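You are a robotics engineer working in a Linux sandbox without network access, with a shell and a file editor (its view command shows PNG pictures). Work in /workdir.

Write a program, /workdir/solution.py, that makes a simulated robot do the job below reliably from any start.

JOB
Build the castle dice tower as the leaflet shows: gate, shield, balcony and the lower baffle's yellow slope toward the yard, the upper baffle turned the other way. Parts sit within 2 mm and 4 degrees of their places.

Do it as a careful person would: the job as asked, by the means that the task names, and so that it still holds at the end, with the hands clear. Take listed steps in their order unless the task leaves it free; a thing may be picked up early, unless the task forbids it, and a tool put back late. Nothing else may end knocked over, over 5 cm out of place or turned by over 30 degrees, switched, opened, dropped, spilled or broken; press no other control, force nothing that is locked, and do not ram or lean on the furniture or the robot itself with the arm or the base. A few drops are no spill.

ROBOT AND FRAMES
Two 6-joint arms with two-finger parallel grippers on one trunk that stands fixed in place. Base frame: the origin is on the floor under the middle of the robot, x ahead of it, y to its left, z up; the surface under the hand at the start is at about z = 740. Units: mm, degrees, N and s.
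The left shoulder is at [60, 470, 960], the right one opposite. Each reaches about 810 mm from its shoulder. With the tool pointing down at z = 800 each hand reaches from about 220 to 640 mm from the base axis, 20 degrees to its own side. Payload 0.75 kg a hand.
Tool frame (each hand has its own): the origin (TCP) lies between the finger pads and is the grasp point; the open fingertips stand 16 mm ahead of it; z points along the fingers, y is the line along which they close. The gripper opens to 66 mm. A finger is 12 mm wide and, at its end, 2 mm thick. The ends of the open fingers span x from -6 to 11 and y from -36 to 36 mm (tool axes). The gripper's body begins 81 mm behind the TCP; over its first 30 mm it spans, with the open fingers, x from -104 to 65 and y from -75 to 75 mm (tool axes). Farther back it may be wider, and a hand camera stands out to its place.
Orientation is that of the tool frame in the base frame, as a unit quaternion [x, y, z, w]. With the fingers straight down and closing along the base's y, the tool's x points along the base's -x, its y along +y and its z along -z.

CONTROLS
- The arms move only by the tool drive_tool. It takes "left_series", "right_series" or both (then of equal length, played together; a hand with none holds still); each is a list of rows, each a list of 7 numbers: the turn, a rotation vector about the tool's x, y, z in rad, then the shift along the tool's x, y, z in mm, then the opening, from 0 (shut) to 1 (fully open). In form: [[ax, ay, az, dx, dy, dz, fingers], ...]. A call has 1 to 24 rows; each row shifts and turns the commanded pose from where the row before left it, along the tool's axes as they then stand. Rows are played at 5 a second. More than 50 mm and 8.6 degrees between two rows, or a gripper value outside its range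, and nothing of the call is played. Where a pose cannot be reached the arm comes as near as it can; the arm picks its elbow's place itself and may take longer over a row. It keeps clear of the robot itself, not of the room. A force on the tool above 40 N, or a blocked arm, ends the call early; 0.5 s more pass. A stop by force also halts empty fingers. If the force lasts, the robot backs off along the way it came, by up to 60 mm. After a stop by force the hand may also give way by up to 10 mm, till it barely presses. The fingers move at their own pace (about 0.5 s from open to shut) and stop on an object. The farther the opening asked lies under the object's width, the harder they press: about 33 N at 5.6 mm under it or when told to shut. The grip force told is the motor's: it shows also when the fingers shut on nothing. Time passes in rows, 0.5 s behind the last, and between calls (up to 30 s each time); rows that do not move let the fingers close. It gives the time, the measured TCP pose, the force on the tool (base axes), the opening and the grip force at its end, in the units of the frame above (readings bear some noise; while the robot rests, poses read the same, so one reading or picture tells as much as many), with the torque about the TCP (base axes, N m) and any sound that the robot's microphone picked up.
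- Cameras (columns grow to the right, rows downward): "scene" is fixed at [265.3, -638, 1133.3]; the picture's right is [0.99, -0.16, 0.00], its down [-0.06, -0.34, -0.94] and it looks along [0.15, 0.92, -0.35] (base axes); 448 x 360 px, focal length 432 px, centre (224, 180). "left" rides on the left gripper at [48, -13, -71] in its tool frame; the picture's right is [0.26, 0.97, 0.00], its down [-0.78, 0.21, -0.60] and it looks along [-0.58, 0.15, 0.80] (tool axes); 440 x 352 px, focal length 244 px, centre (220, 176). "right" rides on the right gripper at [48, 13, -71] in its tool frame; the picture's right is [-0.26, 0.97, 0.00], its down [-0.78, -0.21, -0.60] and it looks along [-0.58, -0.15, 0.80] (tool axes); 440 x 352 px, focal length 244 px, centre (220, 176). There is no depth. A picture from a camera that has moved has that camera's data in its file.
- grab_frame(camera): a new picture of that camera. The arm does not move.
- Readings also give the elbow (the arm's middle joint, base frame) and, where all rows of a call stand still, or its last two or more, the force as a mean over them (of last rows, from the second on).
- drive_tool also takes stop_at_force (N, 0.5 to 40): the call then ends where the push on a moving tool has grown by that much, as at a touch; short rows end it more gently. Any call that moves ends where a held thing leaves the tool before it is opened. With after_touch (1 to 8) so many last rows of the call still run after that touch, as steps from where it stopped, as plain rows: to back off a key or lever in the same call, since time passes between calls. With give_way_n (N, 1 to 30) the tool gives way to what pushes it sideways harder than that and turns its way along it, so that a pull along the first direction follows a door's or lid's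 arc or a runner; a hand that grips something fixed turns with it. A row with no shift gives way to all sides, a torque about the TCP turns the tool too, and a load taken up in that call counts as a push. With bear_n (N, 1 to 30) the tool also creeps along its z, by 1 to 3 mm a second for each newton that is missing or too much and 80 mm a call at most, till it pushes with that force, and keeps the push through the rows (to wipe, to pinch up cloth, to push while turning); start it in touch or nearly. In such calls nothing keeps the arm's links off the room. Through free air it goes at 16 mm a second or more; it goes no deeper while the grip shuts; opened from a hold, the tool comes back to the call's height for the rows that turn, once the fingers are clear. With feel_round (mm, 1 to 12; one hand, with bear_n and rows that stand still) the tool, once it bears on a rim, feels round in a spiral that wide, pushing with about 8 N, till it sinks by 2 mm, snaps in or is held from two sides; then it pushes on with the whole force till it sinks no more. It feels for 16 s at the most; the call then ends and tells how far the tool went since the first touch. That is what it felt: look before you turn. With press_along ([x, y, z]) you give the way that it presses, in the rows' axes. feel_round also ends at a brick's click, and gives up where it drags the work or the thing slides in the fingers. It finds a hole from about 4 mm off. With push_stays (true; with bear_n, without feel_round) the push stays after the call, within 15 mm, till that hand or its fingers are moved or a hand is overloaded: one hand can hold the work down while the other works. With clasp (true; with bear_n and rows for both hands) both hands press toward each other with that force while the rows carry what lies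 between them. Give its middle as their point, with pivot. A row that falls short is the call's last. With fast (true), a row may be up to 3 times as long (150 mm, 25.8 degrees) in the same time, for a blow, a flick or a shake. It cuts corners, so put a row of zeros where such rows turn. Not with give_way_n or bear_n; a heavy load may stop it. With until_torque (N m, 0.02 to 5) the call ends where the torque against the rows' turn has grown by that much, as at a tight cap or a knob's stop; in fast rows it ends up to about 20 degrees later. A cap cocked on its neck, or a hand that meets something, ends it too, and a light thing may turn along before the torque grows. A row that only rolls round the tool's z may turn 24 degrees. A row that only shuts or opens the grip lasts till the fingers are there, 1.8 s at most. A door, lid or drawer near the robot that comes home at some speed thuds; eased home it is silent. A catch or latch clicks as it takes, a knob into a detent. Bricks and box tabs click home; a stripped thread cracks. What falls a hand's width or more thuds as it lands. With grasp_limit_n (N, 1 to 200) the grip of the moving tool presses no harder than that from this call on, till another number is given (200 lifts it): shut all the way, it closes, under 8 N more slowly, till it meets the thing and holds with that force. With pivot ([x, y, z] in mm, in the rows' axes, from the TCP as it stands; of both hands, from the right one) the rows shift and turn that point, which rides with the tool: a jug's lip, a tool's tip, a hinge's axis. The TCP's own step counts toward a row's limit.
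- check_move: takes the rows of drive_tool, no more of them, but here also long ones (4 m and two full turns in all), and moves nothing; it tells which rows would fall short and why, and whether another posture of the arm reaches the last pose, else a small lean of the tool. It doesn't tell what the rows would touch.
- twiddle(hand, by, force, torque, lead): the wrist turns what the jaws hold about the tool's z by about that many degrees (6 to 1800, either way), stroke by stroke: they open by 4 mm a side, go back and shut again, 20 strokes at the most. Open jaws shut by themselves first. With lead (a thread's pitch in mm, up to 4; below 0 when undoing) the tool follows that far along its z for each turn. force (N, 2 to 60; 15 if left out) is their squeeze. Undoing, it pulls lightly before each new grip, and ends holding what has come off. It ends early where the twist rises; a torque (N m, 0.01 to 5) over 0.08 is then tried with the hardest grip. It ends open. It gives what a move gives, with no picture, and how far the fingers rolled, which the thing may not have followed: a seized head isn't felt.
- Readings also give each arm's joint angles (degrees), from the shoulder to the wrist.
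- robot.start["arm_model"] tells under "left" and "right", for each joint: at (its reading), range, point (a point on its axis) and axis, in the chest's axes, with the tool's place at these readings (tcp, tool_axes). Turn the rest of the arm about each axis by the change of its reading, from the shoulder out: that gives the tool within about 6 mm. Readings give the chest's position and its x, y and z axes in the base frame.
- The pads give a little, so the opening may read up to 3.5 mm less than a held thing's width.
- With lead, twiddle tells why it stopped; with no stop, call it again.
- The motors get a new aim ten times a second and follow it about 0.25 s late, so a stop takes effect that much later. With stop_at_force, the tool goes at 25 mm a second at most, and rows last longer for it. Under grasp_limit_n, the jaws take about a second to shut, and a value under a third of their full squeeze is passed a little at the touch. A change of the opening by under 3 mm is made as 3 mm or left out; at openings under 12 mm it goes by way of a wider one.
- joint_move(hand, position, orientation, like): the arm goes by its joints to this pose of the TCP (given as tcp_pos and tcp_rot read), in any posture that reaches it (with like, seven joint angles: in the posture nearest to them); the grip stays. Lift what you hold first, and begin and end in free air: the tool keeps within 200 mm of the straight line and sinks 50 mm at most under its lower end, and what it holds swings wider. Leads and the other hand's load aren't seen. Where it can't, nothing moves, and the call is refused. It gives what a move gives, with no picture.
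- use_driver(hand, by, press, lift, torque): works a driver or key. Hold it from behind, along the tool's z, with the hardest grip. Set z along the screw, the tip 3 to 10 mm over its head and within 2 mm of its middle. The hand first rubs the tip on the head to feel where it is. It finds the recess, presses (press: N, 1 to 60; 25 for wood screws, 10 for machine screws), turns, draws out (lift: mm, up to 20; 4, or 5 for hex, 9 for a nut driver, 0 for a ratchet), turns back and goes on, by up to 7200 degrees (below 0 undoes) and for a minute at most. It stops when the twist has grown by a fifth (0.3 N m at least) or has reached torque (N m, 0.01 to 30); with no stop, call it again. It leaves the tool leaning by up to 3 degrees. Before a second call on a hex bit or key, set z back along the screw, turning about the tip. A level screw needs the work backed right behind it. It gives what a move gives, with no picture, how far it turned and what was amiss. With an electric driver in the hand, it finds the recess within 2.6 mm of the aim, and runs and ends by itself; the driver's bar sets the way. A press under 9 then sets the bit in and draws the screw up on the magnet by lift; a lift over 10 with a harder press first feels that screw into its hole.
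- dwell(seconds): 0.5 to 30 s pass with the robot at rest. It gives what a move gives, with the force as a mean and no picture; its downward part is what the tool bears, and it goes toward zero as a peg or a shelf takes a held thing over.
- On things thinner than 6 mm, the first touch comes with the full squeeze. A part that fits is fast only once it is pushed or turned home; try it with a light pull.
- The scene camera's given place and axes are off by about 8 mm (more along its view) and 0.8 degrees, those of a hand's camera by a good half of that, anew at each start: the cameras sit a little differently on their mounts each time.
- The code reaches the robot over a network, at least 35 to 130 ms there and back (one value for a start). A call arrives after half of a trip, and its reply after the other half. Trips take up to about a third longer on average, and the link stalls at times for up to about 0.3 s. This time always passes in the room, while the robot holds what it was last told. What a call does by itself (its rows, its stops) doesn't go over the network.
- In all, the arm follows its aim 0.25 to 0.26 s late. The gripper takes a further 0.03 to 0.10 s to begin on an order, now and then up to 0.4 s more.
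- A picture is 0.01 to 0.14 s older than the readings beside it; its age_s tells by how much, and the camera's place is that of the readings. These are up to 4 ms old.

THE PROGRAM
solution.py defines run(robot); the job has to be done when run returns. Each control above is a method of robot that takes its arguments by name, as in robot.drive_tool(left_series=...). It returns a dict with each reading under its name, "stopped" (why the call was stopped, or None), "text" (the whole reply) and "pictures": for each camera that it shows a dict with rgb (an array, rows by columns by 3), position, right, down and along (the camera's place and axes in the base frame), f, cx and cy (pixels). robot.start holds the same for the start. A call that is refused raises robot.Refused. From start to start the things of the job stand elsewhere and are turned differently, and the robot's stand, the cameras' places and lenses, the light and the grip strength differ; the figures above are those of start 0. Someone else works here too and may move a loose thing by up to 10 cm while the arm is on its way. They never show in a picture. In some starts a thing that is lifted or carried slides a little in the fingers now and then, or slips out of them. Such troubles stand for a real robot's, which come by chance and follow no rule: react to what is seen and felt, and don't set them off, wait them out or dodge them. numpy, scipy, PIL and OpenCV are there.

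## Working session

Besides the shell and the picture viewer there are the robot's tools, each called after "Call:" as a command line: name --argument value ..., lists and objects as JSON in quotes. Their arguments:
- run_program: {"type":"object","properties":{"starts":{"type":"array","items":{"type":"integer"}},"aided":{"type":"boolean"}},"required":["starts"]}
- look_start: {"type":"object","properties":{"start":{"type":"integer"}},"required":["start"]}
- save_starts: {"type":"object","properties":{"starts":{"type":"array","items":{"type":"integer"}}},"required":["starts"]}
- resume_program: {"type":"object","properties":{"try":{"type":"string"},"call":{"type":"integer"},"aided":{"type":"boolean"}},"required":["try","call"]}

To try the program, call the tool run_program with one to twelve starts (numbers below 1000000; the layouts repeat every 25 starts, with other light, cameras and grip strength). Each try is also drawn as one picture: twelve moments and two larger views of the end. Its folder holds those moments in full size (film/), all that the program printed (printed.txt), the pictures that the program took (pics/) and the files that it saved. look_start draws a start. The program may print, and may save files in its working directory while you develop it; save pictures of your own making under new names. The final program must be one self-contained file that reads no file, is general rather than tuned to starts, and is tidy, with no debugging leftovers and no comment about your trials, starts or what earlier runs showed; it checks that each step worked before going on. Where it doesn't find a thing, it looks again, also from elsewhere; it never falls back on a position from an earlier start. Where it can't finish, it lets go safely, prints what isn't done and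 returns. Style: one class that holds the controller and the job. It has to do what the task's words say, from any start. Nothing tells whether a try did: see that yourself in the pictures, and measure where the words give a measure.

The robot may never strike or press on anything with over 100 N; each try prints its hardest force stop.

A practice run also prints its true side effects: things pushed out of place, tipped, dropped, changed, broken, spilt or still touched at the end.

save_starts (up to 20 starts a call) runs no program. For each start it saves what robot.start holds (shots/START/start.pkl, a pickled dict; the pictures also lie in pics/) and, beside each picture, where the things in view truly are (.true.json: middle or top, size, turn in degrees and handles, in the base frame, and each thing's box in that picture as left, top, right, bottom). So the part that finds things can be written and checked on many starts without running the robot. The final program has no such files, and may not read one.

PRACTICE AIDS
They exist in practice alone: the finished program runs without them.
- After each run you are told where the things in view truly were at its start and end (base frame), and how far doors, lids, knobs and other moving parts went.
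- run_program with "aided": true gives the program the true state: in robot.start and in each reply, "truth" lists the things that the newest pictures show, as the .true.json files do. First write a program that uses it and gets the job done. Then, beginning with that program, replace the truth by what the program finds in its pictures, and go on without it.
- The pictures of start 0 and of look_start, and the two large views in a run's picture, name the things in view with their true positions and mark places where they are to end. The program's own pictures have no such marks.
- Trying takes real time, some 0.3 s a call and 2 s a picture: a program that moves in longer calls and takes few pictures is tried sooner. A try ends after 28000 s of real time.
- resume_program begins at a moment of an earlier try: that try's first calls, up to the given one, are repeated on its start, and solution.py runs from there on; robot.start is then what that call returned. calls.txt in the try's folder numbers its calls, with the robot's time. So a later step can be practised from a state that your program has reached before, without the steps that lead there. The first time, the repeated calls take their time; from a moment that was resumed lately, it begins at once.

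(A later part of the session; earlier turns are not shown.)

```bash
cd /workdir && wc -l src/*.py && cat src/g_job.py
```

```text
    68 src/a_head.py
   183 src/b_shapes.py
   161 src/c_kin.py
   279 src/d_vis.py
   334 src/e_est.py
   315 src/f_move.py
   592 src/g_job.py
  1932 total

    def give_up(self, body):
        """Notes that a body isn't where it was."""
        self.hints.append(body.T[:3, 3])
        body.lost = True
        if len(body.members) == 1:
            self.forget(body)

    def update(self, pic, but=None):
        """Follows the parts in a picture; those that have gone are searched for in it."""
        for body, verdict in self.observe_all(pic, but):
            if verdict == "absent" and len(body.members) == 1:
                self.give_up(body)
        if self.missing() or self.doubtful():
            self.pictures.append(pic)
            self.discover(pic, self.missing())
            self.sort_out()

    def sight(self, arm, body):
        """Looks at a body that is being worked on."""
        pic = self.look(arm)
        if self.observe(pic, body) != "found":
            self.give_up(body)
        self.update(pic, body)
        if body.lost:
            raise Trouble(f"the {body.kind} isn't where it was")

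    def find_tower(self, pic):
        """Tries the half-built tower at places round the one where it stood."""
        tower, last, view = self.tower, self.tower.T, inverse(self.camera(pic))
        middle, guesses = apply(last, [0, RIM_Y, 0]), []
        for x, y, yaw in itertools.product(range(-90, 91, 30), range(-90, 91, 30), range(-30, 31, 15)):
            T = shift(x, y) @ last @ turn("z", yaw)
            match = paint_match(pic, [(m, view @ T @ place) for m, place in tower.members], pic.hand_mask, 20, 0.6)
            at = project(pic, apply(view, middle + [x, y, 0]))
            guesses.append((match.score / match.area, pose(np.subtract(*self.ground(pic, np.array([at + match.shift, at])))) @ T))
        for _, T in sorted(guesses, key=lambda guess: -guess[0])[:6]:
            self.reset(tower, T, ON_TABLE * [5, 5, 100, 100, 100, 20])
            m = self.measure(pic, tower)
            if m.verdict == "found" and m.fit.quality > 0.35:
                self.absorb(m)
                tower.lost = False
                return
        tower.T = last

    def search_top(self, pic):
        """Tries whether the missing part of the next step has landed on the tower."""
        kind, place = STEPS[len(self.tower.members) - 1]
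        if kind in self.missing():
            body = self.add_body(kind, self.tower.T @ place @ shift(z=3), 2.5 * ON_TOWER)
            m = self.measure(pic, body, mercy=0.3)
            if m.verdict == "found" and m.fit.quality > 0.38 and m.match.score > 0.7 * m.match.visible:
                bare = [(model, inverse(self.camera(pic)) @ self.tower.T @ T) for model, T in self.tower.members]
                without, with_it = (paint_match(pic, bare + more, pic.hand_mask).score for more in ([], [(MODELS[kind], m.fit.T)]))
                if with_it > without:
                    return self.absorb(m)
            self.forget(body)

    def all_there(self):
        return not self.missing() and not any(body.lost for body in self.bodies)

    def look_again(self):
        """Searches for missing parts, first round the places where they were last."""
        cells = grid(MAP_LOW, MAP_HIGH, CELL)[::4, ::4]
        near = sum(np.exp(-(norm(cells - hint[:2]) / 110) ** 2) for hint in self.hints)
        wanted = (near + 0.02) * (self.backdrop[::4, ::4] == 0)
        for count in (2, 2, 4, 8):
            if count > 2:
                self.fallen |= set(self.missing()) - {"yard"}
            for arm, T in self.viewpoints(wanted, count):
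                self.inspect(arm, T)
                if "yard" not in self.missing():
                    (self.find_tower if self.tower.lost else self.search_top)(arm.picture)
                if self.doubtful() or self.all_there():
                    return
        self.hints = []
        raise Trouble(f"can't find the {' and the '.join(self.missing() or ['tower'])}")

    # ------------------------------------------------------------ planning

    @property
    def tower(self):
        for body in self.bodies:
            if body.kind == "yard":
                return body
        raise Trouble("the yard isn't where it was")

    def in_reach(self, arm, tools):
        """Whether the arm reaches these tool poses, and also backed off and lifted from them."""
        poses = np.array([tools, tools @ shift(z=-BACK_OFF), shift(z=LIFT) @ tools])
        return within_limits(readings_for(arm.side, poses, arm.errors), SPARE).all(0)

    def has_room(self, arm, kind, T, tool, grip, obstacles):
        """Whether the open hand gets to this tool pose at a part at T, and the part can be lifted."""
        empty, laden = tool @ shift(z=np.array([0, -12, -25, -BACK_OFF])), shift(z=np.array([6, LIFT])) @ tool
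        if not (self.can_take(arm, empty, grip.opening, obstacles + [(MODELS[kind], T)])
                and self.can_take(arm, laden, grip.width, obstacles)):
            return False
        apart = [(m, place) for m, place in obstacles if distance_to(m, apply(inverse(place) @ T, SKINS[kind])).min() > 3]
        return self.can_take(arm, laden, grip.width, apart, Bag(kind=kind, T=grip.held))

    def ways_to_take(self, kind, T, grips, obstacles):
        """Arms and grips for a part at the pose T, the easiest first."""
        tools, options = T @ np.array([grip.approach for grip in grips]), []
        for arm in self.arms.values():
            q = readings_for(arm.side, tools, arm.errors)
            strain = np.abs(q[:, 5]) / 400 + np.abs(q[:, 3]) / 60 + 15 / q[:, 2]
            possible = self.in_reach(arm, tools) & (tools[:, 2, 2] < -0.55)
            options += [(grips[k].cost + strain[k], arm, k) for k in np.flatnonzero(possible)]
        for _, arm, k in sorted(options, key=lambda option: option[0]):
            if can_open(kind, grips[k]) and self.has_room(arm, kind, T, tools[k], grips[k], obstacles):
                yield arm, grips[k]

    def queue(self):
        """The loose parts in the order of the steps still to do, up to the first that is missing."""
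        parts = []
        for step in range(len(self.tower.members) - 1, len(STEPS)):
            free = [body for body in self.loose(STEPS[step][0]) if not any(body is other for other in parts)]
            if not free:
                break
            parts.append(min(free, key=lambda body: norm(body.T[:3, 3] - self.site[:3, 3])))
            parts[-1].step = step
        return parts

    def place_for(self, arm, grip, step):
        """The step's place in the courtyard's frame (the turret's heading is free), if the arm reaches it."""
        kind, place = STEPS[step]
        places = place @ turn("z", np.arange(0, 360 if kind == "turret" else 1, 15))
        tools = self.site @ places @ inverse(grip.held)
        q = readings_for(arm.side, tools, arm.errors)
        for k in np.argsort(0.03 * np.abs(q[:, 5]) - q[:, 2]):
            if self.in_reach(arm, tools[k]) and self.can_take(arm, tools[k:k + 1], grip.opening, []):
                return places[k]
        return None

    def planned_tower(self, steps):
        return [(MODELS["yard"], self.site)] + [(MODELS[kind], self.site @ place) for kind, place in STEPS[:steps]]

    def direct_way(self, body, T):
        """Arm, grip and place to bring a part from the pose T to the tower when its turn comes."""
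        obstacles = self.planned_tower(body.step) + self.obstacles(*[other for other in self.bodies if other.step <= body.step])
        for arm, grip in self.ways_to_take(body.kind, T, FITTING_GRIPS[body.kind], obstacles):
            place = self.place_for(arm, grip, body.step)
            if place is not None:
                return arm, grip, place
        return None

    def suits(self, sites):
        """Whether both arms can build a whole tower on courtyards at these poses."""
        good = (sites @ [0, RIM_Y, 0, 1])[..., 0] > 275
        for arm, (kind, place) in itertools.product(self.arms.values(), (STEPS[0], STEPS[-2])):
            good &= np.any([self.in_reach(arm, sites @ place @ inverse(grip.held)) for grip in FITTING_GRIPS[kind][:2]], 0)
        return good

    def near_yard(self, poses, kind, T):
        """Whether a part at T is too near to courtyards at these poses."""
        local = apply(inverse(poses) @ T, SKINS[kind])
        return norm(np.maximum(np.abs(local[..., :2]) - MODELS["yard"].half[:2], 0)).min(-1) < 15

    def in_the_way(self, slide, kind, T):
        """Whether the sliding courtyard, or the hand that holds it, would meet a part at T."""
        return self.near_yard(slide.poses, kind, T).any() or not self.can_take(slide.arm, slide.tools, 24, [(MODELS[kind], T)])

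    def plan_slide(self):
        """A way to slide the heavy courtyard to where both arms reach the tower, with few parts in the way."""
        tower, parts = self.tower, [body for body in self.bodies if body.kind != "yard"]
        x, y, yaw = np.mgrid[290:351:10, -20:21:10, 0:360:10].reshape(3, -1)
        sites, swing = shift(x, y, TABLE_Z) @ turn("z", yaw) @ shift(y=-RIM_Y), wrap(yaw - heading(tower.T))
        paths = pose(np.linspace(tower.T[:3, 3], sites[:, :3, 3], 12)) @ turn("z", heading(tower.T) + np.linspace(0, swing, 12))
        margins, from_leaflet = (on_map(values, apply(paths, SKINS["yard"])).min(-1) for values in (self.room, self.headroom))
        costs = np.hypot(x - 60, np.abs(y) + 470) / 25 + np.maximum(25 - margins[-1], 0) / 10 + np.abs(swing) / 200
        for body in parts:
            crowded = np.hypot(x - body.T[0, 3], y - body.T[1, 3]) < 135
            costs += np.maximum(self.near_yard(paths, body.kind, body.T).any(0), 0.7 * crowded)
        for arm in self.arms.values():
            costs += sum(1.0 - self.in_reach(arm, sites @ STEPS[-2][1] @ inverse(grip.held)) for grip in FITTING_GRIPS["crown"][:2])
        good = self.suits(sites) & (margins[6:] > 0).all(0) & (from_leaflet >= np.minimum(from_leaflet[0] - 5, 25)).all(0)
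        best, options = [k for k in np.argsort(costs) if good[k]][:40], []
        for arm, grip in itertools.islice(self.ways_to_take("yard", tower.T, MOVING_GRIPS["yard"], self.obstacles(tower)), 12):
            for k in best:
                tools = self.as_far_as_possible(arm, paths[:, k] @ inverse(grip.held))
                if len(tools) > 3:
                    cost = costs[k] + 0.4 * grip.cost + (len(tools) < 12) * (3 - len(tools) / 6)
                    options.append(Bag(arm=arm, grip=grip, poses=paths[:, k], tools=tools, cost=cost))
        return min(sorted(options, key=lambda slide: slide.cost)[:12], default=None,
                   key=lambda slide: slide.cost + sum(self.in_the_way(slide, body.kind, body.T) for body in parts) / 2)

    def as_far_as_possible(self, arm, tools):
        """The first of these tool poses, as long as the hand can follow them and leave them."""
        q = readings_for(arm.side, tools, arm.errors)
        fine = self.in_reach(arm, tools) & (np.abs(np.diff(q, axis=0, prepend=q[:1])) < 40).all(1)
        for back in (0, BACK_OFF):
            fine[fine] = self.clearance(arm, readings_for(arm.side, tools[fine] @ shift(z=-back), arm.errors), 24, []) > 0
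        return tools[:np.argmin([*fine, False])]

    def plan_move(self, kind, ways, targets, costs, obstacles, accept=lambda T: True):
        """Arm, grip and target for moving a part to one of the target poses."""
        options = []
        for rank, (arm, grip) in enumerate(itertools.islice(ways, 10)):
            tools = targets @ inverse(grip.held)
            q = readings_for(arm.side, tools, arm.errors)
            total = np.where(self.in_reach(arm, tools), costs + 0.4 * grip.cost + 0.03 * rank + np.abs(q[:, 3]) / 80, np.inf)
            order = np.argsort(total)[:np.isfinite(total).sum()]
            options += [(total[k], arm, grip, targets[k]) for k in [*order[:40], *order[40 + rank::19]]]
        for _, arm, grip, T in sorted(options, key=lambda option: option[0]):
            if self.has_room(arm, kind, T, T @ inverse(grip.held), grip, obstacles) and accept(T):
                return arm, grip, T
        return None

    def free_spots(self, kind, obstacles):
        """Poses on the table well away from its edges and from the obstacles, with a cost for each."""
        spots = grid((270, -560), (570, 561), 20).reshape(-1, 2)
        points = np.c_[spots, np.full(len(spots), TABLE_Z + 8)]
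        room = np.min([norm(np.maximum(np.abs(apply(inverse(T), points) - m.centre)[:, :2] - m.half[:2], 0)) for m, T in obstacles], 0)
        room -= norm(MODELS[kind].half[:2])
        reach = np.min([norm(spots - shoulder[:2]) for shoulder in SHOULDERS.values()], 0)
        edge = on_map(self.room, spots)
        costs = (3 * np.exp(-room / 20) + 3 * np.exp((55 - edge) / 20) + ((reach - 400) / 110) ** 2
                 + 3 * np.exp((140 - norm(spots - apply(self.site, [0, RIM_Y, 0])[:2])) / 30))
        order = np.array([k for k in np.argsort(costs) if room[k] > 12 and edge[k] > 50], int)
        best = np.r_[order[spots[order, 1] > 0][:120], order[spots[order, 1] <= 0][:120]]
        poses = shift(*spots[best].T[..., None], TABLE_Z) @ turn("z", np.arange(0, 360, 15))
        return poses.reshape(-1, 4, 4), np.repeat(costs[best], 24)

    def plan_aside(self, body, slide):
        """A move of a part, out of the courtyard's way, to a spot from which it can go straight to the tower."""
        obstacles = self.obstacles(body) + self.planned_tower(0)
        spots, costs = self.free_spots(body.kind, obstacles + ([(MODELS["yard"], T) for T in slide.poses] if slide else []))
        if body.T[2, 2] < 0.8:
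            return self.plan_righting(body, spots, costs)
        ways = self.ways_to_take(body.kind, body.T, MOVING_GRIPS[body.kind], self.obstacles(body))
        return self.plan_move(body.kind, ways, spots, costs + norm(spots[:, :2, 3] - body.T[:2, 3]) / 400, obstacles,
                              lambda T: self.direct_way(body, T) and not (slide and self.in_the_way(slide, body.kind, T)))

    def plan_righting(self, body, spots, costs):
        """A move that stands a fallen part up, or else lays it so that the next move gets it further."""
        kind, obstacles, onward = body.kind, self.obstacles(body), []
        for rest in RESTS[kind][:2] + [nearest_rest(kind, body.T)]:
            grips = [grip for grip in TUMBLING_GRIPS[kind] if (rest @ inverse(grip.held))[2, 2] < -0.65]
            move = self.plan_move(kind, self.ways_to_take(kind, body.T, grips, obstacles), spots @ rest, costs, obstacles,
                                  lambda T: not onward or any(self.ways_to_take(kind, T, onward, obstacles)))
            if move:
                return move
            onward += grips
        return None

    def blockers(self, body):
        """The parts that hinder taking a body, for the grip that has fewest."""
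        others = [other for other in self.loose() if other is not body and other is not self.tower]
< truncated lines 258-300 >
...     self.loosen(body, ON_TABLE * [3, 3, 1, 1, 1, 15])
        self.sight(arm, body)
        slack, arm.engaged = np.array([1.5, 1.2, 2.5, 1.5, 1.5, 1.5]), True
        self.glide(arm, body.T @ grip.approach @ shift(z=-40))
        self.settle(arm, body.T @ grip.approach @ shift(z=-40), np.eye(4), 1.3 * slack, 3)
        self.glide(arm, body.T @ grip.approach)
        self.settle(arm, body.T @ grip.approach, np.eye(4), slack, 3)
        self.sight(arm, body)

    def nudge(self, body, arm, grip):
        self.note(f"pushing the {body.kind} round with the {arm.side} hand")
        self.reach_for(arm, body, grip)
        self.set_fingers(arm, 66)
        self.give_up(body)
        self.withdraw(arm)
        self.update(self.look(arm))

    def grasp(self, arm, body, grip):
        self.reach_for(arm, body, grip)
        off = untwist(inverse(self.tool(arm)) @ body.T @ grip.approach) * [1, 0, 1, 0, 1, 0]
        self.set_fingers(arm, 0)
        if abs(arm.gap + 1 - grip.width) > 3:
            self.set_fingers(arm, grip.opening)
            self.loosen(body, ON_TABLE * 8)
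            body.misses += 1
            if body.misses > 1:
                self.give_up(body)
            raise Trouble(f"no proper grip on the {body.kind}")
        self.forget(body)
        arm.held = Bag(kind=body.kind, T=twist(off) @ grip.held, gap=arm.gap, grip=grip)

    def take(self, arm, body, grip):
        grip.cost += 1  # stays if this fails, so that other grips get their turn
        self.grasp(arm, body, grip)
        self.withdraw(arm)
        self.look(arm)
        if arm.held.quality < 0.2:
            raise Trouble(f"the {body.kind} doesn't lie in the fingers as it should")
        grip.cost -= 1

    def withdraw(self, arm):
        """Takes the hand out from among the parts: a held part straight up, empty fingers back along their length."""
        self.retreat(arm, shift(z=LIFT) @ self.tool(arm) if arm.held else self.tool(arm) @ shift(z=-BACK_OFF))
        if arm.held and self.clearance(arm, arm.q[None], arm.gap, self.obstacles(), arm.held)[0] < 0:
            self.retreat(arm, shift(z=15) @ self.tool(arm))
        arm.engaged = False

    def let_go(self, arm, T, doubt):
        """Leaves the held part, expected at the pose T, and backs off."""
        held, arm.held = arm.held, None
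        body = self.add_body(held.kind, T, doubt)
        self.set_fingers(arm, held.grip.opening)
        self.withdraw(arm)
        return body

    def holds(self, arm):
        """The present grip, allowing for all, part or none of the way the part has turned in it; the table does the rest."""
        held = arm.held
        turned = untwist(inverse(PADS) @ held.T @ inverse(held.grip.held) @ PADS) * [0, 0, 0, 1, 1, 0]
        return [Bag(**vars(held.grip) | dict(held=PADS @ twist(-share * turned) @ inverse(PADS) @ held.T, cost=share * norm(turned)))
                for share in (0, 0.25, 0.5, 1) if share * norm(turned) < 25]

    def leave(self, arm):
        """Lets go of a part that rests on the table and looks where it is."""
        doubt = [8, 8, 4, 4, 4, 20] if arm.held.kind == "yard" else 4
        self.sight(arm, self.let_go(arm, on_table(arm.held.kind, self.tool(arm) @ arm.held.T), ON_TABLE * doubt))

    def somewhere(self, arm):
        """A pose on the table in which the held part can be left."""
        kind, obstacles = arm.held.kind, self.obstacles()
        spots, costs = self.free_spots(kind, obstacles)
        for rest in RESTS[kind]:
            move = self.plan_move(kind, [(arm, grip) for grip in self.holds(arm)], spots @ rest, costs, obstacles)
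            if move:
                return move[2]
        raise Trouble(f"no room to put the {kind} down")

    def put_down(self, arm, T):
        def tool(rise):
            tools = T @ inverse(np.array([grip.held for grip in self.holds(arm)]))
            possible = (tool for tool in tools if self.can_take(arm, shift(z=np.array([2, LIFT])) @ tool, arm.gap, []))
            return shift(z=rise) @ next(possible, tools[-1])

        self.travel(arm, tool(LIFT))
        self.update(self.look(arm))
        if any(distance_to(m, apply(inverse(place) @ T, SKINS[arm.held.kind])).min() < 5 for m, place in self.obstacles()):
            raise Trouble(f"the spot for the {arm.held.kind} has been taken")
        arm.engaged = True
        self.glide(arm, tool(6))
        self.settle(arm, tool(6), arm.held.T, np.array([2, 2, 2.5, 1, 1, 1.5]), 2)
        self.glide(arm, shift(z=-7.5) @ tool(6), 3, False)
        self.leave(arm)

    def slide_yard(self, slide):
        arm = slide.arm
        self.note(f"sliding the yard with the {arm.side} hand")
        self.grasp(arm, self.tower, slide.grip)
        tools = slide.poses[1:len(slide.tools)] @ inverse(arm.held.T)
        stations = readings_for(arm.side, shift(z=4) @ tools, arm.errors)
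        if not self.hints and within_limits(stations).all():
            stations = [arm.q, *stations]
            self.follow(arm, np.vstack([np.linspace(a, b, int(2.5 * self.steps_between(arm, a, b)) + 2)[1:]
                                        for a, b in zip(stations, stations[1:])]), False)
            self.glide(arm, tools[-1], 4, False)
        self.leave(arm)

    def move(self, body, arm, grip, T):
        self.note(f"moving the {body.kind} with the {arm.side} hand")
        self.take(arm, body, grip)
        self.put_down(arm, T)

    def lookout(self, arm, tool):
        """A tool pose near the given one from which the tower's top shows best past the held part."""
        pic, best = Bag(**vars(arm.picture)), (np.inf, shift(z=LIFT) @ tool)
        obstacles, tower = self.obstacles(), self.tower
        for x, y, z in itertools.product((-40, -20, 0, 30), (-45, 0, 45), (22, 45)):
            T = shift(z=z) @ tool @ shift(x, y)
            if self.can_take(arm, T[None], arm.gap, obstacles, arm.held):
                view = inverse(T @ arm.mount) @ tower.T
                pic.up, count = view[:3, 2], len(tower.members)
                e = outline(pic, [(m, view @ place) for m, place in tower.members] + pic.hand, range(max(0, count - 2), count))
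                motion = edge_motion(pic, e, inverse(T @ arm.mount) @ tool @ arm.held.T)
                doubt = np.linalg.inv((motion.T * e.weight / 8) @ motion + np.diag([0.1, 0.1, 0.5, 4, 4, 0.3]))
                best = min(best, (np.trace(doubt[:3, :3]) + (x * x + y * y + z * z) / 300 ** 2, T), key=lambda option: option[0])
        return best[1]

    def tool_for(self, arm, place, rise=0):
        return self.tower.T @ shift(z=rise) @ place @ inverse(arm.held.T)

    def standoff(self, place, T):
        """How high the highest corner of a part at T stands over its place on the tower."""
        miss = untwist(inverse(self.tower.T @ place) @ T)
        return miss[2] + 0.5 * np.abs(miss[3:5]).sum()

    def approach(self, arm, place):
        """Brings the held part just over a place and looks at both once more."""
        for _ in range(3):
            self.glide(arm, self.tool_for(arm, place, 9))
            self.sight(arm, self.tower)
            if norm(untwist(inverse(self.tool(arm)) @ self.tool_for(arm, place, 9)) * [1, 1, 0.6, 1.5, 1.5, 1.5]) < 5:
                return

    def lead_in(self, arm, place):
        """Dips one corner of the tilted part past its mate and leans it there, which lines up the other corners."""
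        way = LEAD_IN[arm.held.kind]
        side = np.sign(apply(inverse(self.tower.T @ place), SHOULDERS[arm.side]) * way.corner)
        corner = shift(*side * way.corner)
        tilted = corner @ turn("y", side[0] * way.tilt[0]) @ turn("x", -side[1] * way.tilt[1]) @ inverse(corner)
        clear, lean = (place @ shift(*way.at + side * offset) @ tilted for offset in (way.clear, way.lean))
        self.approach(arm, clear)
        self.settle(arm, self.tool_for(arm, clear, 8), arm.held.T @ corner, np.array([1.1, 1.1, 3, 1.2, 1.2, 1]), 4)
        for target, free in ((clear, True), (lean, False)):
            self.glide(arm, self.tool_for(arm, target), 3, free)
            self.settle(arm, self.tool_for(arm, target), arm.held.T @ corner, np.array([1.4, 1.4, 1.3, 1.5, 1.5, 1.5]), 3, free)
        if way.dip:
            self.glide(arm, self.tool_for(arm, lean, -way.dip), 1.5, False)
        level = place @ shift(*np.multiply(way.at, [1, 1, 0]) + side * way.level)
        self.glide(arm, self.tool_for(arm, level, way.at[2] - max(4, way.dip + 1)), 1.5, False)

    def slide_down(self, arm, place):
        """Lets the gate, once it is over the ramp, down along the ramp's back onto the courtyard."""
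        self.glide(arm, self.tool_for(arm, place @ shift(y=0.5), 13), 2, False)
        self.sight(arm, self.tower)
        if self.standoff(place, self.tool(arm) @ arm.held.T) < 22:
            place = place @ shift(y=-0.8)
            self.glide(arm, self.tool_for(arm, place, 8), 3, False)
            self.settle(arm, self.tool_for(arm, place, 8), arm.held.T, np.array([1.2, 0.8, 3, 1.2, 1.2, 1]), 3, False)
            self.glide(arm, self.tool_for(arm, place, -1.5), 1.5, False)

    def slip_on(self, arm, place, attempt):
        """Aims the turret closely, on a small spiral from one attempt to the next, and lowers it by the shoulder alone."""
        place = place @ pose(apply(turn("z", 137.5 * attempt), [0.8 * attempt ** 0.3, 0, 0]))
        self.approach(arm, place @ shift(z=6))
        self.settle(arm, self.tool_for(arm, place, 11), arm.held.T, np.array([0.5, 0.5, 2, 2, 2, 20]), 10)
        angle = np.degrees(13 / norm(self.tool(arm)[:2, 3] - SHOULDERS[arm.side][:2]))
        self.follow(arm, arm.q + np.linspace(0, 1, 7)[1:, None] * [0, angle, 0, 0, 0, 0], False)

    def seat(self, arm, place):
        """Lowers the held part into its place; gives whether it went in."""
        kind = arm.held.kind
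        over = 21 if kind == "gate" else 2
        self.travel(arm, self.lookout(arm, self.tool_for(arm, place, over)))
        self.sight(arm, self.tower)
        arm.engaged = True
        for attempt in range(12 if kind == "turret" else 6):
            if norm(untwist(arm.held.T @ inverse(arm.held.grip.held))[3:]) > 16:
                break
            self.glide(arm, self.tool_for(arm, place, over + 17))
            if kind == "turret":
                self.slip_on(arm, place, attempt)
            else:
                self.lead_in(arm, place)
            self.loosen(self.tower, ON_TABLE * 1.5)
            if kind == "gate":
                self.slide_down(arm, place)
            if 2.5 < self.standoff(place, self.tool(arm) @ arm.held.T) < 8:
                self.glide(arm, self.tool_for(arm, place, -2.5), 1.5, False)
            self.observe(self.look(arm), self.tower)
            self.loosen(self.tower, ON_TABLE * 2)  # it may spring back when the load is off
            if self.standoff(place, self.tool(arm) @ arm.held.T) < PROUD[kind]:
                return True
        return False

    def build_on(self, body, arm, grip, place):
        self.note(f"putting the {body.kind} on with the {arm.side} hand")
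        self.take(arm, body, grip)
        tower = self.tower
        if not self.seat(arm, place):
            if len(tower.members) > 1:
                self.recover()
                _, below = tower.members.pop()
                self.check_seat(arm, self.add_body(STEPS[body.step - 1][0], tower.T @ below, ON_TOWER), below, (90, -90))
            raise Trouble(f"the {body.kind} doesn't go in")
        self.check_seat(arm, self.let_go(arm, tower.T @ place, ON_TOWER), place, (None, 90, -90))

    def check_seat(self, arm, body, place, sides):
        """Counts a part in with the tower once it is seen in its place, from above (None) or from a side."""
        tower = self.tower
        for side in sides:
            if side:
                arm, T = self.vantage(tower.T @ place @ turn("z", side) @ shift(z=10), 0.75)
                self.set_fingers(arm, 66)
                self.travel(arm, T)
                self.reset(body, tower.T @ place, ON_TOWER)
            pic = self.look(arm)
            verdicts = {self.observe(pic, tower), self.observe(pic, body)}
            miss = untwist(inverse(tower.T @ place) @ body.T)
            if verdicts == {"found"} and norm(miss[:2]) < 2.5 and self.standoff(place, body.T) < 3.5:
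                self.forget(body)
                tower.members.append((MODELS[body.kind], place @ twist(np.clip(miss, -0.5, 0.5) * [1, 1, 0, 0, 0, 1])))
                return
        raise Trouble(f"the {body.kind} doesn't sit right")

    # ------------------------------------------------------------ the job

    def begin(self):
        for arm in self.arms.values():
            self.take_aim(arm)
        self.survey()

    def done(self):
        return any(len(body.members) > len(STEPS) for body in self.bodies)

    def recover(self):
        """Brings both hands into a known state, empty and clear of the parts."""
        for arm in self.arms.values():
            if arm.aim is None:
                self.take_aim(arm)
            if arm.held and self.slipped(arm):
                self.hints.append((self.tool(arm) @ arm.held.T)[:3, 3])
                self.fallen |= {arm.held.kind} - {"yard"}
                arm.held = None
            if not arm.held and arm.opening == 0:
                self.set_fingers(arm, 24 if arm.gap < 12 else 66)
            if arm.held and arm.held.kind == "yard":
                self.leave(arm)
            if arm.engaged:
                self.withdraw(arm)
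            if arm.held:
                self.put_down(arm, self.somewhere(arm))

    def can_go_on(self):
        return "yard" not in self.missing() and not self.tower.lost and bool(self.loose(STEPS[len(self.tower.members) - 1][0]))

    def advance(self):
        self.recover()
        if self.doubtful():
            self.peek(self.doubtful()[0])
        elif self.hints and not self.all_there() or not self.can_go_on():
            self.look_again()
        else:
            self.hints = []
            self.next_action()()

    def attempt(self, action):
        try:
            action()
            return True
        except (Trouble, self.robot.Refused, ValueError, cv2.error) as trouble:
            self.note(str(trouble))
            return False

    def work(self):
        troubles = 0
        for _ in range(80):
            if self.done() or troubles >= 20:
                break
            troubles += not self.attempt(self.advance if self.backdrop is not None else self.begin)
        self.finish()

    def finish(self):
        if not any(self.attempt(self.recover) for _ in range(3)):
            self.note("a hand isn't clear")
        for arm in self.arms.values():
            self.attempt(lambda: self.park(arm))
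        built = max([len(body.members) - 1 for body in self.bodies], default=0)
        print("Not done: " + ", ".join(kind for kind, _ in STEPS[built:]) if built < len(STEPS) else "The tower is built.")


def run(robot):
    Castle(robot).work()
```

```bash
cd /workdir && sed -n 252,304p src/g_job.py
```

```text
                                                                  [(MODELS[other.kind], other.T)])]
                  for arm, grip in itertools.islice(ways, 12)]
        return min(filter(None, groups), key=len, default=[])

    def next_action(self):
        """What to do next: make room, move the courtyard or put the next part on."""
        tower = self.tower
        self.site, slide = tower.T, None
        if len(tower.members) == 1 and not self.suits(tower.T):
            slide = self.plan_slide()
            self.site = slide.poses[-1] if slide else shift(310, -RIM_Y, TABLE_Z)
        parts = self.queue()
        if self.site is tower.T:
            awkward = [body for body in parts if not self.direct_way(body, body.T)]
        elif slide:
            awkward = [body for body in parts if self.in_the_way(slide, body.kind, body.T)]
            if not awkward:
                return lambda: self.slide_yard(slide)
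        else:
            awkward = self.blockers(tower)
        for _ in range(3):
            for body in sorted(awkward, key=lambda body: body.T[0, 3]):
                move = self.plan_aside(body, slide)
                if move:
                    return lambda: self.move(body, *move)
            way = self.site is tower.T and self.direct_way(parts[0], parts[0].T)
            if way:
                return lambda: self.build_on(parts[0], *way)
            awkward = [other for body in awkward for other in self.blockers(body)]
        for body in self.loose("ramp"):
            way = next(self.ways_to_take("ramp", body.T, NUDGES, self.obstacles(body)), None)
            if way and not any(self.ways_to_take("ramp", body.T, MOVING_GRIPS["ramp"], [])):
                return lambda: self.nudge(body, *way)
        raise Trouble(f"found no way to get at the {parts[0].kind if self.site is tower.T else 'yard'}")

    # ------------------------------------------------------------ handling the parts

    def reach_for(self, arm, body, grip):
        self.set_fingers(arm, grip.opening)
        self.travel(arm, body.T @ grip.approach @ shift(z=-BACK_OFF))
        self.loosen(body, ON_TABLE * [3, 3, 1, 1, 1, 15])
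        self.sight(arm, body)
        slack, arm.engaged = np.array([1.5, 1.2, 2.5, 1.5, 1.5, 1.5]), True
        self.glide(arm, body.T @ grip.approach @ shift(z=-40))
        self.settle(arm, body.T @ grip.approach @ shift(z=-40), np.eye(4), 1.3 * slack, 3)
        self.glide(arm, body.T @ grip.approach)
        self.settle(arm, body.T @ grip.approach, np.eye(4), slack, 3)
        self.sight(arm, body)

    def nudge(self, body, arm, grip):
        self.note(f"pushing the {body.kind} round with the {arm.side} hand")
        self.reach_for(arm, body, grip)
        self.set_fingers(arm, 66)
```

```bash
cd /workdir && cat src/a_head.py src/b_shapes.py
```

```text
"""Builds the castle dice tower with two arms and their hand cameras.

Parts are found by matching their shapes to the pictures. One Kalman filter holds the parts'
poses and the errors of both arms, so every look also calibrates the arm that took it.
Units are mm and degrees; a pose is a 4 x 4 matrix; a twist is a shift and a rotation vector.
"""
import heapq
import itertools
from types import SimpleNamespace as Bag

import cv2
import numpy as np
from scipy.ndimage import distance_transform_edt, map_coordinates
from scipy.optimize import minimize
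from scipy.spatial import ConvexHull
from scipy.spatial.transform import Rotation


# ---------------------------------------------------------------- poses

def pose(position=(0, 0, 0), rotation=np.eye(3)):
    position, rotation = np.asarray(position, float), np.asarray(rotation)
    T = np.zeros(np.broadcast_shapes(position.shape[:-1], rotation.shape[:-2]) + (4, 4))
    T[..., :3, :3], T[..., :3, 3], T[..., 3, 3] = rotation, position, 1
    return T


def shift(x=0, y=0, z=0):
    return pose(np.stack(np.broadcast_arrays(x, y, z), -1))


def turn(axis, degrees):
    i, j = {"x": (1, 2), "y": (2, 0), "z": (0, 1)}[axis]
    c, s = np.cos(np.radians(degrees)), np.sin(np.radians(degrees))
    T = np.zeros(np.shape(degrees) + (4, 4)) + np.eye(4)
    T[..., i, i], T[..., i, j], T[..., j, i], T[..., j, j] = c, -s, s, c
    return T


def inverse(T):
    back = np.swapaxes(T[..., :3, :3], -1, -2)
    return pose(-(back @ T[..., :3, 3:])[..., 0], back)


def apply(T, points):
    return np.asarray(points) @ np.swapaxes(T[..., :3, :3], -1, -2) + (T[..., None, :3, 3] if T.ndim > 2 else T[:3, 3])


def twist(d):
    return pose(d[..., :3], Rotation.from_rotvec(np.radians(d[..., 3:])).as_matrix())


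def untwist(T):
    return np.concatenate([T[..., :3, 3], np.degrees(Rotation.from_matrix(T[..., :3, :3]).as_rotvec())], -1)


def heading(T):
    return np.degrees(np.arctan2(T[..., 1, 0], T[..., 0, 0]))


def wrap(degrees):
    return (degrees + 180) % 360 - 180


def norm(v):
    return np.linalg.norm(v, axis=-1)


# ---------------------------------------------------------------- shapes of the parts (front = -y)

GREEN, STONE, WOOD, YELLOW, BEIGE, RED, BLUE, FINGER = range(8)
A, B = 27, 33  # half width and half depth of a storey
WALL, SKIRT, REBATE = 5.3, 2, 5.5  # thickness of its wall; thickness and height of the skirt that goes over the lip below
RIM_Y = 32.2  # place of the tower along the courtyard


def block(x0, x1, y0, y1, z0, z1, paint=STONE):
    return np.array(list(itertools.product((x0, x1), (y0, y1), (z0, z1))), float), paint


def ring(a, b, profile, paint=STONE, sides=range(4)):
    """Mitred walls round the half sizes a x b; the profile lists (inset, height)."""
    corners = [(-1, -1), (1, -1), (1, 1), (-1, 1), (-1, -1)]
    return [(np.array([(sx * (a - o), sy * (b - o), z) for sx, sy in corners[k:k + 2] for o, z in profile], float), paint)
            for k in sides]


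def wall(a, b, thickness, z0, z1, paint=STONE, sides=range(4)):
    return ring(a, b, [(0, z0), (thickness, z0), (thickness, z1), (0, z1)], paint, sides)


def prism(axis, start, end, outline, paint):
    return np.array([np.insert(p, axis, s) for p in np.array(outline, float) for s in (start, end)]), paint


def lathe(x, y, profile, paint=STONE, facets=20):
    angles = np.arange(facets) * 2 * np.pi / facets
    return np.array([(x + r * np.cos(a), y + r * np.sin(a), z) for r, z in profile for a in angles]), paint


def lip(z, paint=STONE):
    return ring(A, B, [(WALL, z), (2.3, z), (2.3, z + 3.4), (3.9, z + 5), (WALL, z + 5)], paint)


def storey(height, paint=STONE, sides=range(4)):
    return wall(A, B, SKIRT, 0, REBATE, paint, sides) + wall(A, B, WALL, REBATE, height, paint, sides) + lip(height, paint)


def part_pieces():
    """Each kind of part as a list of convex pieces (corner points, paint)."""
    gate, radius = storey(40, sides=(1, 2, 3)), 16.35
    for s in (-1, 1):
        gate += [block(s * radius, s * A, -B, WALL - B, REBATE, 40), block(s * radius, s * A, -B, SKIRT - B, 0, REBATE)]
    arch = [(radius * np.cos(a), 17 + radius * np.sin(a)) for a in np.linspace(0, np.pi, 7)]
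    gate += [prism(1, -B, WALL - B, [u, v, (u[0], 40), (v[0], 40)], STONE) for u, v in zip(arch, arch[1:])]

    slope = [(y, z - d) for y, z in ((WALL - B, 21.6), (2.7, 7)) for d in (0, 2)]
    baffle = storey(16.2, WOOD) + [prism(0, WALL - A, A - WALL, slope, YELLOW)]

    emblem = [(-7.1, 24.1), (7.1, 24.1), (7.1, 12.7), (0, 4.1), (-7.1, 12.7)]
    shield = storey(28) + [prism(1, -B - 0.5, -B, emblem, RED)]

    balcony = storey(28) + [block(-14.2, 14.2, -42, -B, 5.4, 7.4, BLUE), block(-14.2, 14.2, -42, -39.65, 7.4, 15.7, BLUE)]
    balcony += [block(s * 14.2, s * 11.85, -39.65, -B, 7.4, 15.7, BLUE) for s in (-1, 1)]

    ramp = [prism(0, -21.6, 21.6, [(-27.55, 0), (27.55, 0), (27.55, 30.7), (21.35, 30.7), (-27.55, 4.4)], BEIGE)]

    x, y, floor, merlon, pitch = 46.1, -74.1, 15.5, 4.1, 14.02
    yard = [block(-48, 48, -76, 76, 0, floor), block(-x, x, y, y + WALL, floor, 29)]
    yard += [block(m - merlon, m + merlon, y, y + WALL, 29, 34) for m in pitch * np.arange(-3, 4)]
    for s in (-1, 1):
        yard.append(block(s * x, s * (x - WALL), y + WALL, -8.1, floor, 29))
        yard += [block(s * x, s * (x - WALL), m - merlon, m + merlon, 29, 34) for m in pitch * np.arange(4) - 55.9]
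    yard.append(block(WALL - x, x - WALL, y + WALL, -3.9, floor, floor + 0.2, GREEN))
    yard += [(points + [0, RIM_Y, 0], paint) for points, paint in lip(floor)]

    crown = wall(A, B, SKIRT, 0, 5.1) + wall(29, 35, 7.15, 5.1, 15)
    for s, along_x, along_y in ((-1, (-1, -1 / 3, 1 / 3, 1), (-1, 0, 1)), (1, (-1, -1 / 3, 1 / 3), (-1, 0))):
        crown += [block(k * 24.5 - 4.5, k * 24.5 + 4.5, s * 35, s * 30, 15, 21) for k in along_x]
        crown += [block(s * 29, s * 24, k * 16 - 4.5, k * 16 + 4.5, 15, 21) for k in along_y]
    crown += [block(12.8, 29, 18.8, 35, 15, 21.9), lathe(20.9, 26.9, [(3.55, 21.9), (3.55, 29.1), (2.75, 29.9)])]

    turret = [lathe(0, 0, [(7.95, 0), (7.95, 20.9)]), lathe(0, 0, [(10, 20.9), (1.5, 35.7)], RED),
              lathe(0, 0, [(1.5, 35.7), (0.3, 41.3)], YELLOW, 6)]
    return dict(yard=yard, ramp=ramp, gate=gate, baffle=baffle, shield=shield, balcony=balcony, crown=crown, turret=turret)


def finger_pieces(side):
    blade = [(x, y, 16) for x in (-1.9, 8.1) for y in (0.1, 1.4)] + [(x, y, -40) for x in (-20.6, 19.6) for y in (4.9, 24.4)]
    knuckle = [(x, y, z) for y in (4.5, 28)
               for x, z in ((19.6, -40), (27, -48), (29, -55), (27, -61), (21, -66), (21, -81), (-22, -81), (-25, -55), (-20.6, -40))]
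    return [(np.array(points) * [1, side, 1], FINGER) for points in (blade, knuckle)]


def make_model(pieces, spacing=1.5):
    """Face planes for ray casting, and points along every edge that can show."""
    m = Bag(points=[points for points, _ in pieces], paint=np.array([paint for _, paint in pieces]))
    planes, rows, first = [], [], 0
    for points in m.points:
        hull = ConvexHull(points)
        normals = hull.equations[:, :3]
        planes.append(hull.equations[np.unique(hull.equations.round(4) + 0.0, axis=0, return_index=True)[1]])
        for f, k in np.ndindex(hull.neighbors.shape):
            g = hull.neighbors[f, k]
            if g > f and normals[f] @ normals[g] < 0.9999:
                i, j = np.delete(hull.simplices[f], k)
                n, edge = max(1, round(norm(points[i] - points[j]) / spacing)), len(rows)
                rows += [(edge, first + i, first + j, (s + 0.5) / n, *normals[f], *normals[g]) for s in range(n)]
        first += len(points)
    most = max(map(len, planes))
    m.planes = np.array([np.vstack([q] + [q[:1]] * (most - len(q))) for q in planes])
    m.corners = np.vstack(m.points)
    m.centre, m.half = (m.corners.max(0) + m.corners.min(0)) / 2, np.ptp(m.corners, axis=0) / 2

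    rows = np.array(rows)
    (edge, i, j), share, n1, n2 = rows[:, :3].astype(int).T, rows[:, 3:4], rows[:, 4:7], rows[:, 7:]
    along = m.corners[j] - m.corners[i]
    p, along = m.corners[i] + share * along, along / norm(along)[:, None]
    around = []
    for a in np.arange(12) * np.pi / 6 + 0.13:
        probe = p + 0.05 * (np.cos(a) * n1 + np.sin(a) * np.cross(along, n1))
        within = (np.einsum("pkj,nj->npk", m.planes[:, :, :3], probe) + m.planes[:, :, 3] < 0).all(2)
        around.append(np.where(within, m.paint, -1).max(1))
    around = np.array(around).T
    filled, smooth = (around >= 0).sum(1), (n1 * n2).sum(1) > 0.93
    two_paints = np.where(around >= 0, around, 99).min(1) != around.max(1)
    k = np.flatnonzero((filled < 12) & ((filled != 6) | two_paints | smooth))
    k = k[np.sort(np.unique(np.round(p[k] / 0.05).astype(int), axis=0, return_index=True)[1])]
    m.p, m.along, m.edge, m.n1, m.n2, m.smooth = p[k], along[k], edge[k], n1[k], n2[k], smooth[k]
    return m


def distance_to(model, points):
    """Distance from points (in the model's frame) to the model; 0 inside it."""
    if not hasattr(model, "distances"):
        model.low = model.corners.min(0) - 15.5
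        cells = np.stack(np.meshgrid(*map(np.arange, model.low, model.corners.max(0) + 16), indexing="ij"), -1)
        empty = np.ones(cells.shape[:3], bool)
        for corners, planes in zip(model.points, model.planes):
            box = tuple(map(slice, (corners.min(0) - model.low).astype(int), (corners.max(0) - model.low + 2).astype(int)))
            empty[box] &= (cells[box] @ planes[:, :3].T + planes[:, 3] > 0.01).any(-1)
        model.distances = np.maximum(distance_transform_edt(empty) - 0.5, 0)
    cell = points - model.low
    nearest = np.clip(np.rint(cell), 0, np.subtract(model.distances.shape, 1)).astype(int)
    return model.distances[tuple(np.moveaxis(nearest, -1, 0))] + 0.7 * np.maximum(norm(cell - nearest) - 0.9, 0)


def skin(model, spacing=16):
    """Points all over a model's hull."""
    corners = model.corners[ConvexHull(model.corners).vertices]
    points = np.vstack([corners, model.p, model.centre + model.half * np.mgrid[-1:1:5j, -1:1:7j, -1:-1:1j].reshape(3, -1).T])
    points = points[np.argsort(-norm((points - model.centre) / model.half), kind="stable")]
    return points[np.unique(np.floor((points - model.centre) / spacing), axis=0, return_index=True)[1]]


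def resting_poses(kind):
    """How a part can lie on the table: upright, on its back, and in the other ways that it may land."""
    model = MODELS[kind]
    tumbles = [("x", -90), ("x", 90), ("x", 180), ("y", -90), ("y", 90)]
    tumbles = dict(yard=[], turret=[("x", -84), ("x", -120)], ramp=tumbles[:1]).get(kind, tumbles)
    turned = [turn(*tumble) @ pose(-model.centre) for tumble in tumbles]
    return [np.eye(4)] + [shift(z=-apply(T, model.corners)[:, 2].min()) @ T for T in turned]


def perches(kind):
    """How a dropped part can lie on something else: flat on the courtyard's base, or propped up at one side."""
    tilted = [turn(axis, angle) @ rest for rest in RESTS[kind] for axis in "xy" for angle in (-20, 20)]
    return [shift(z=16) @ rest for rest in RESTS[kind]] + [shift(z=-apply(T, MODELS[kind].corners)[:, 2].min()) @ T for T in tilted]


def nearest_rest(kind, T):
    return max(RESTS[kind], key=lambda rest: rest[2, :3] @ T[2, :3])


def on_table(kind, T):
    """The pose in which a part at about the pose T comes to rest."""
    rest = nearest_rest(kind, T)
    spot = T @ inverse(rest)
    return shift(*spot[:2, 3], TABLE_Z) @ turn("z", heading(spot)) @ rest


def lies_flat(kind, T):
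    return norm(untwist(inverse(on_table(kind, T)) @ T)) < 8


MODELS = {kind: make_model(pieces) for kind, pieces in part_pieces().items()}
SKINS = {kind: skin(model) for kind, model in MODELS.items()}
RESTS = {kind: resting_poses(kind) for kind in MODELS}
FINGERS = {side: make_model(finger_pieces(side)) for side in (1, -1)}
```

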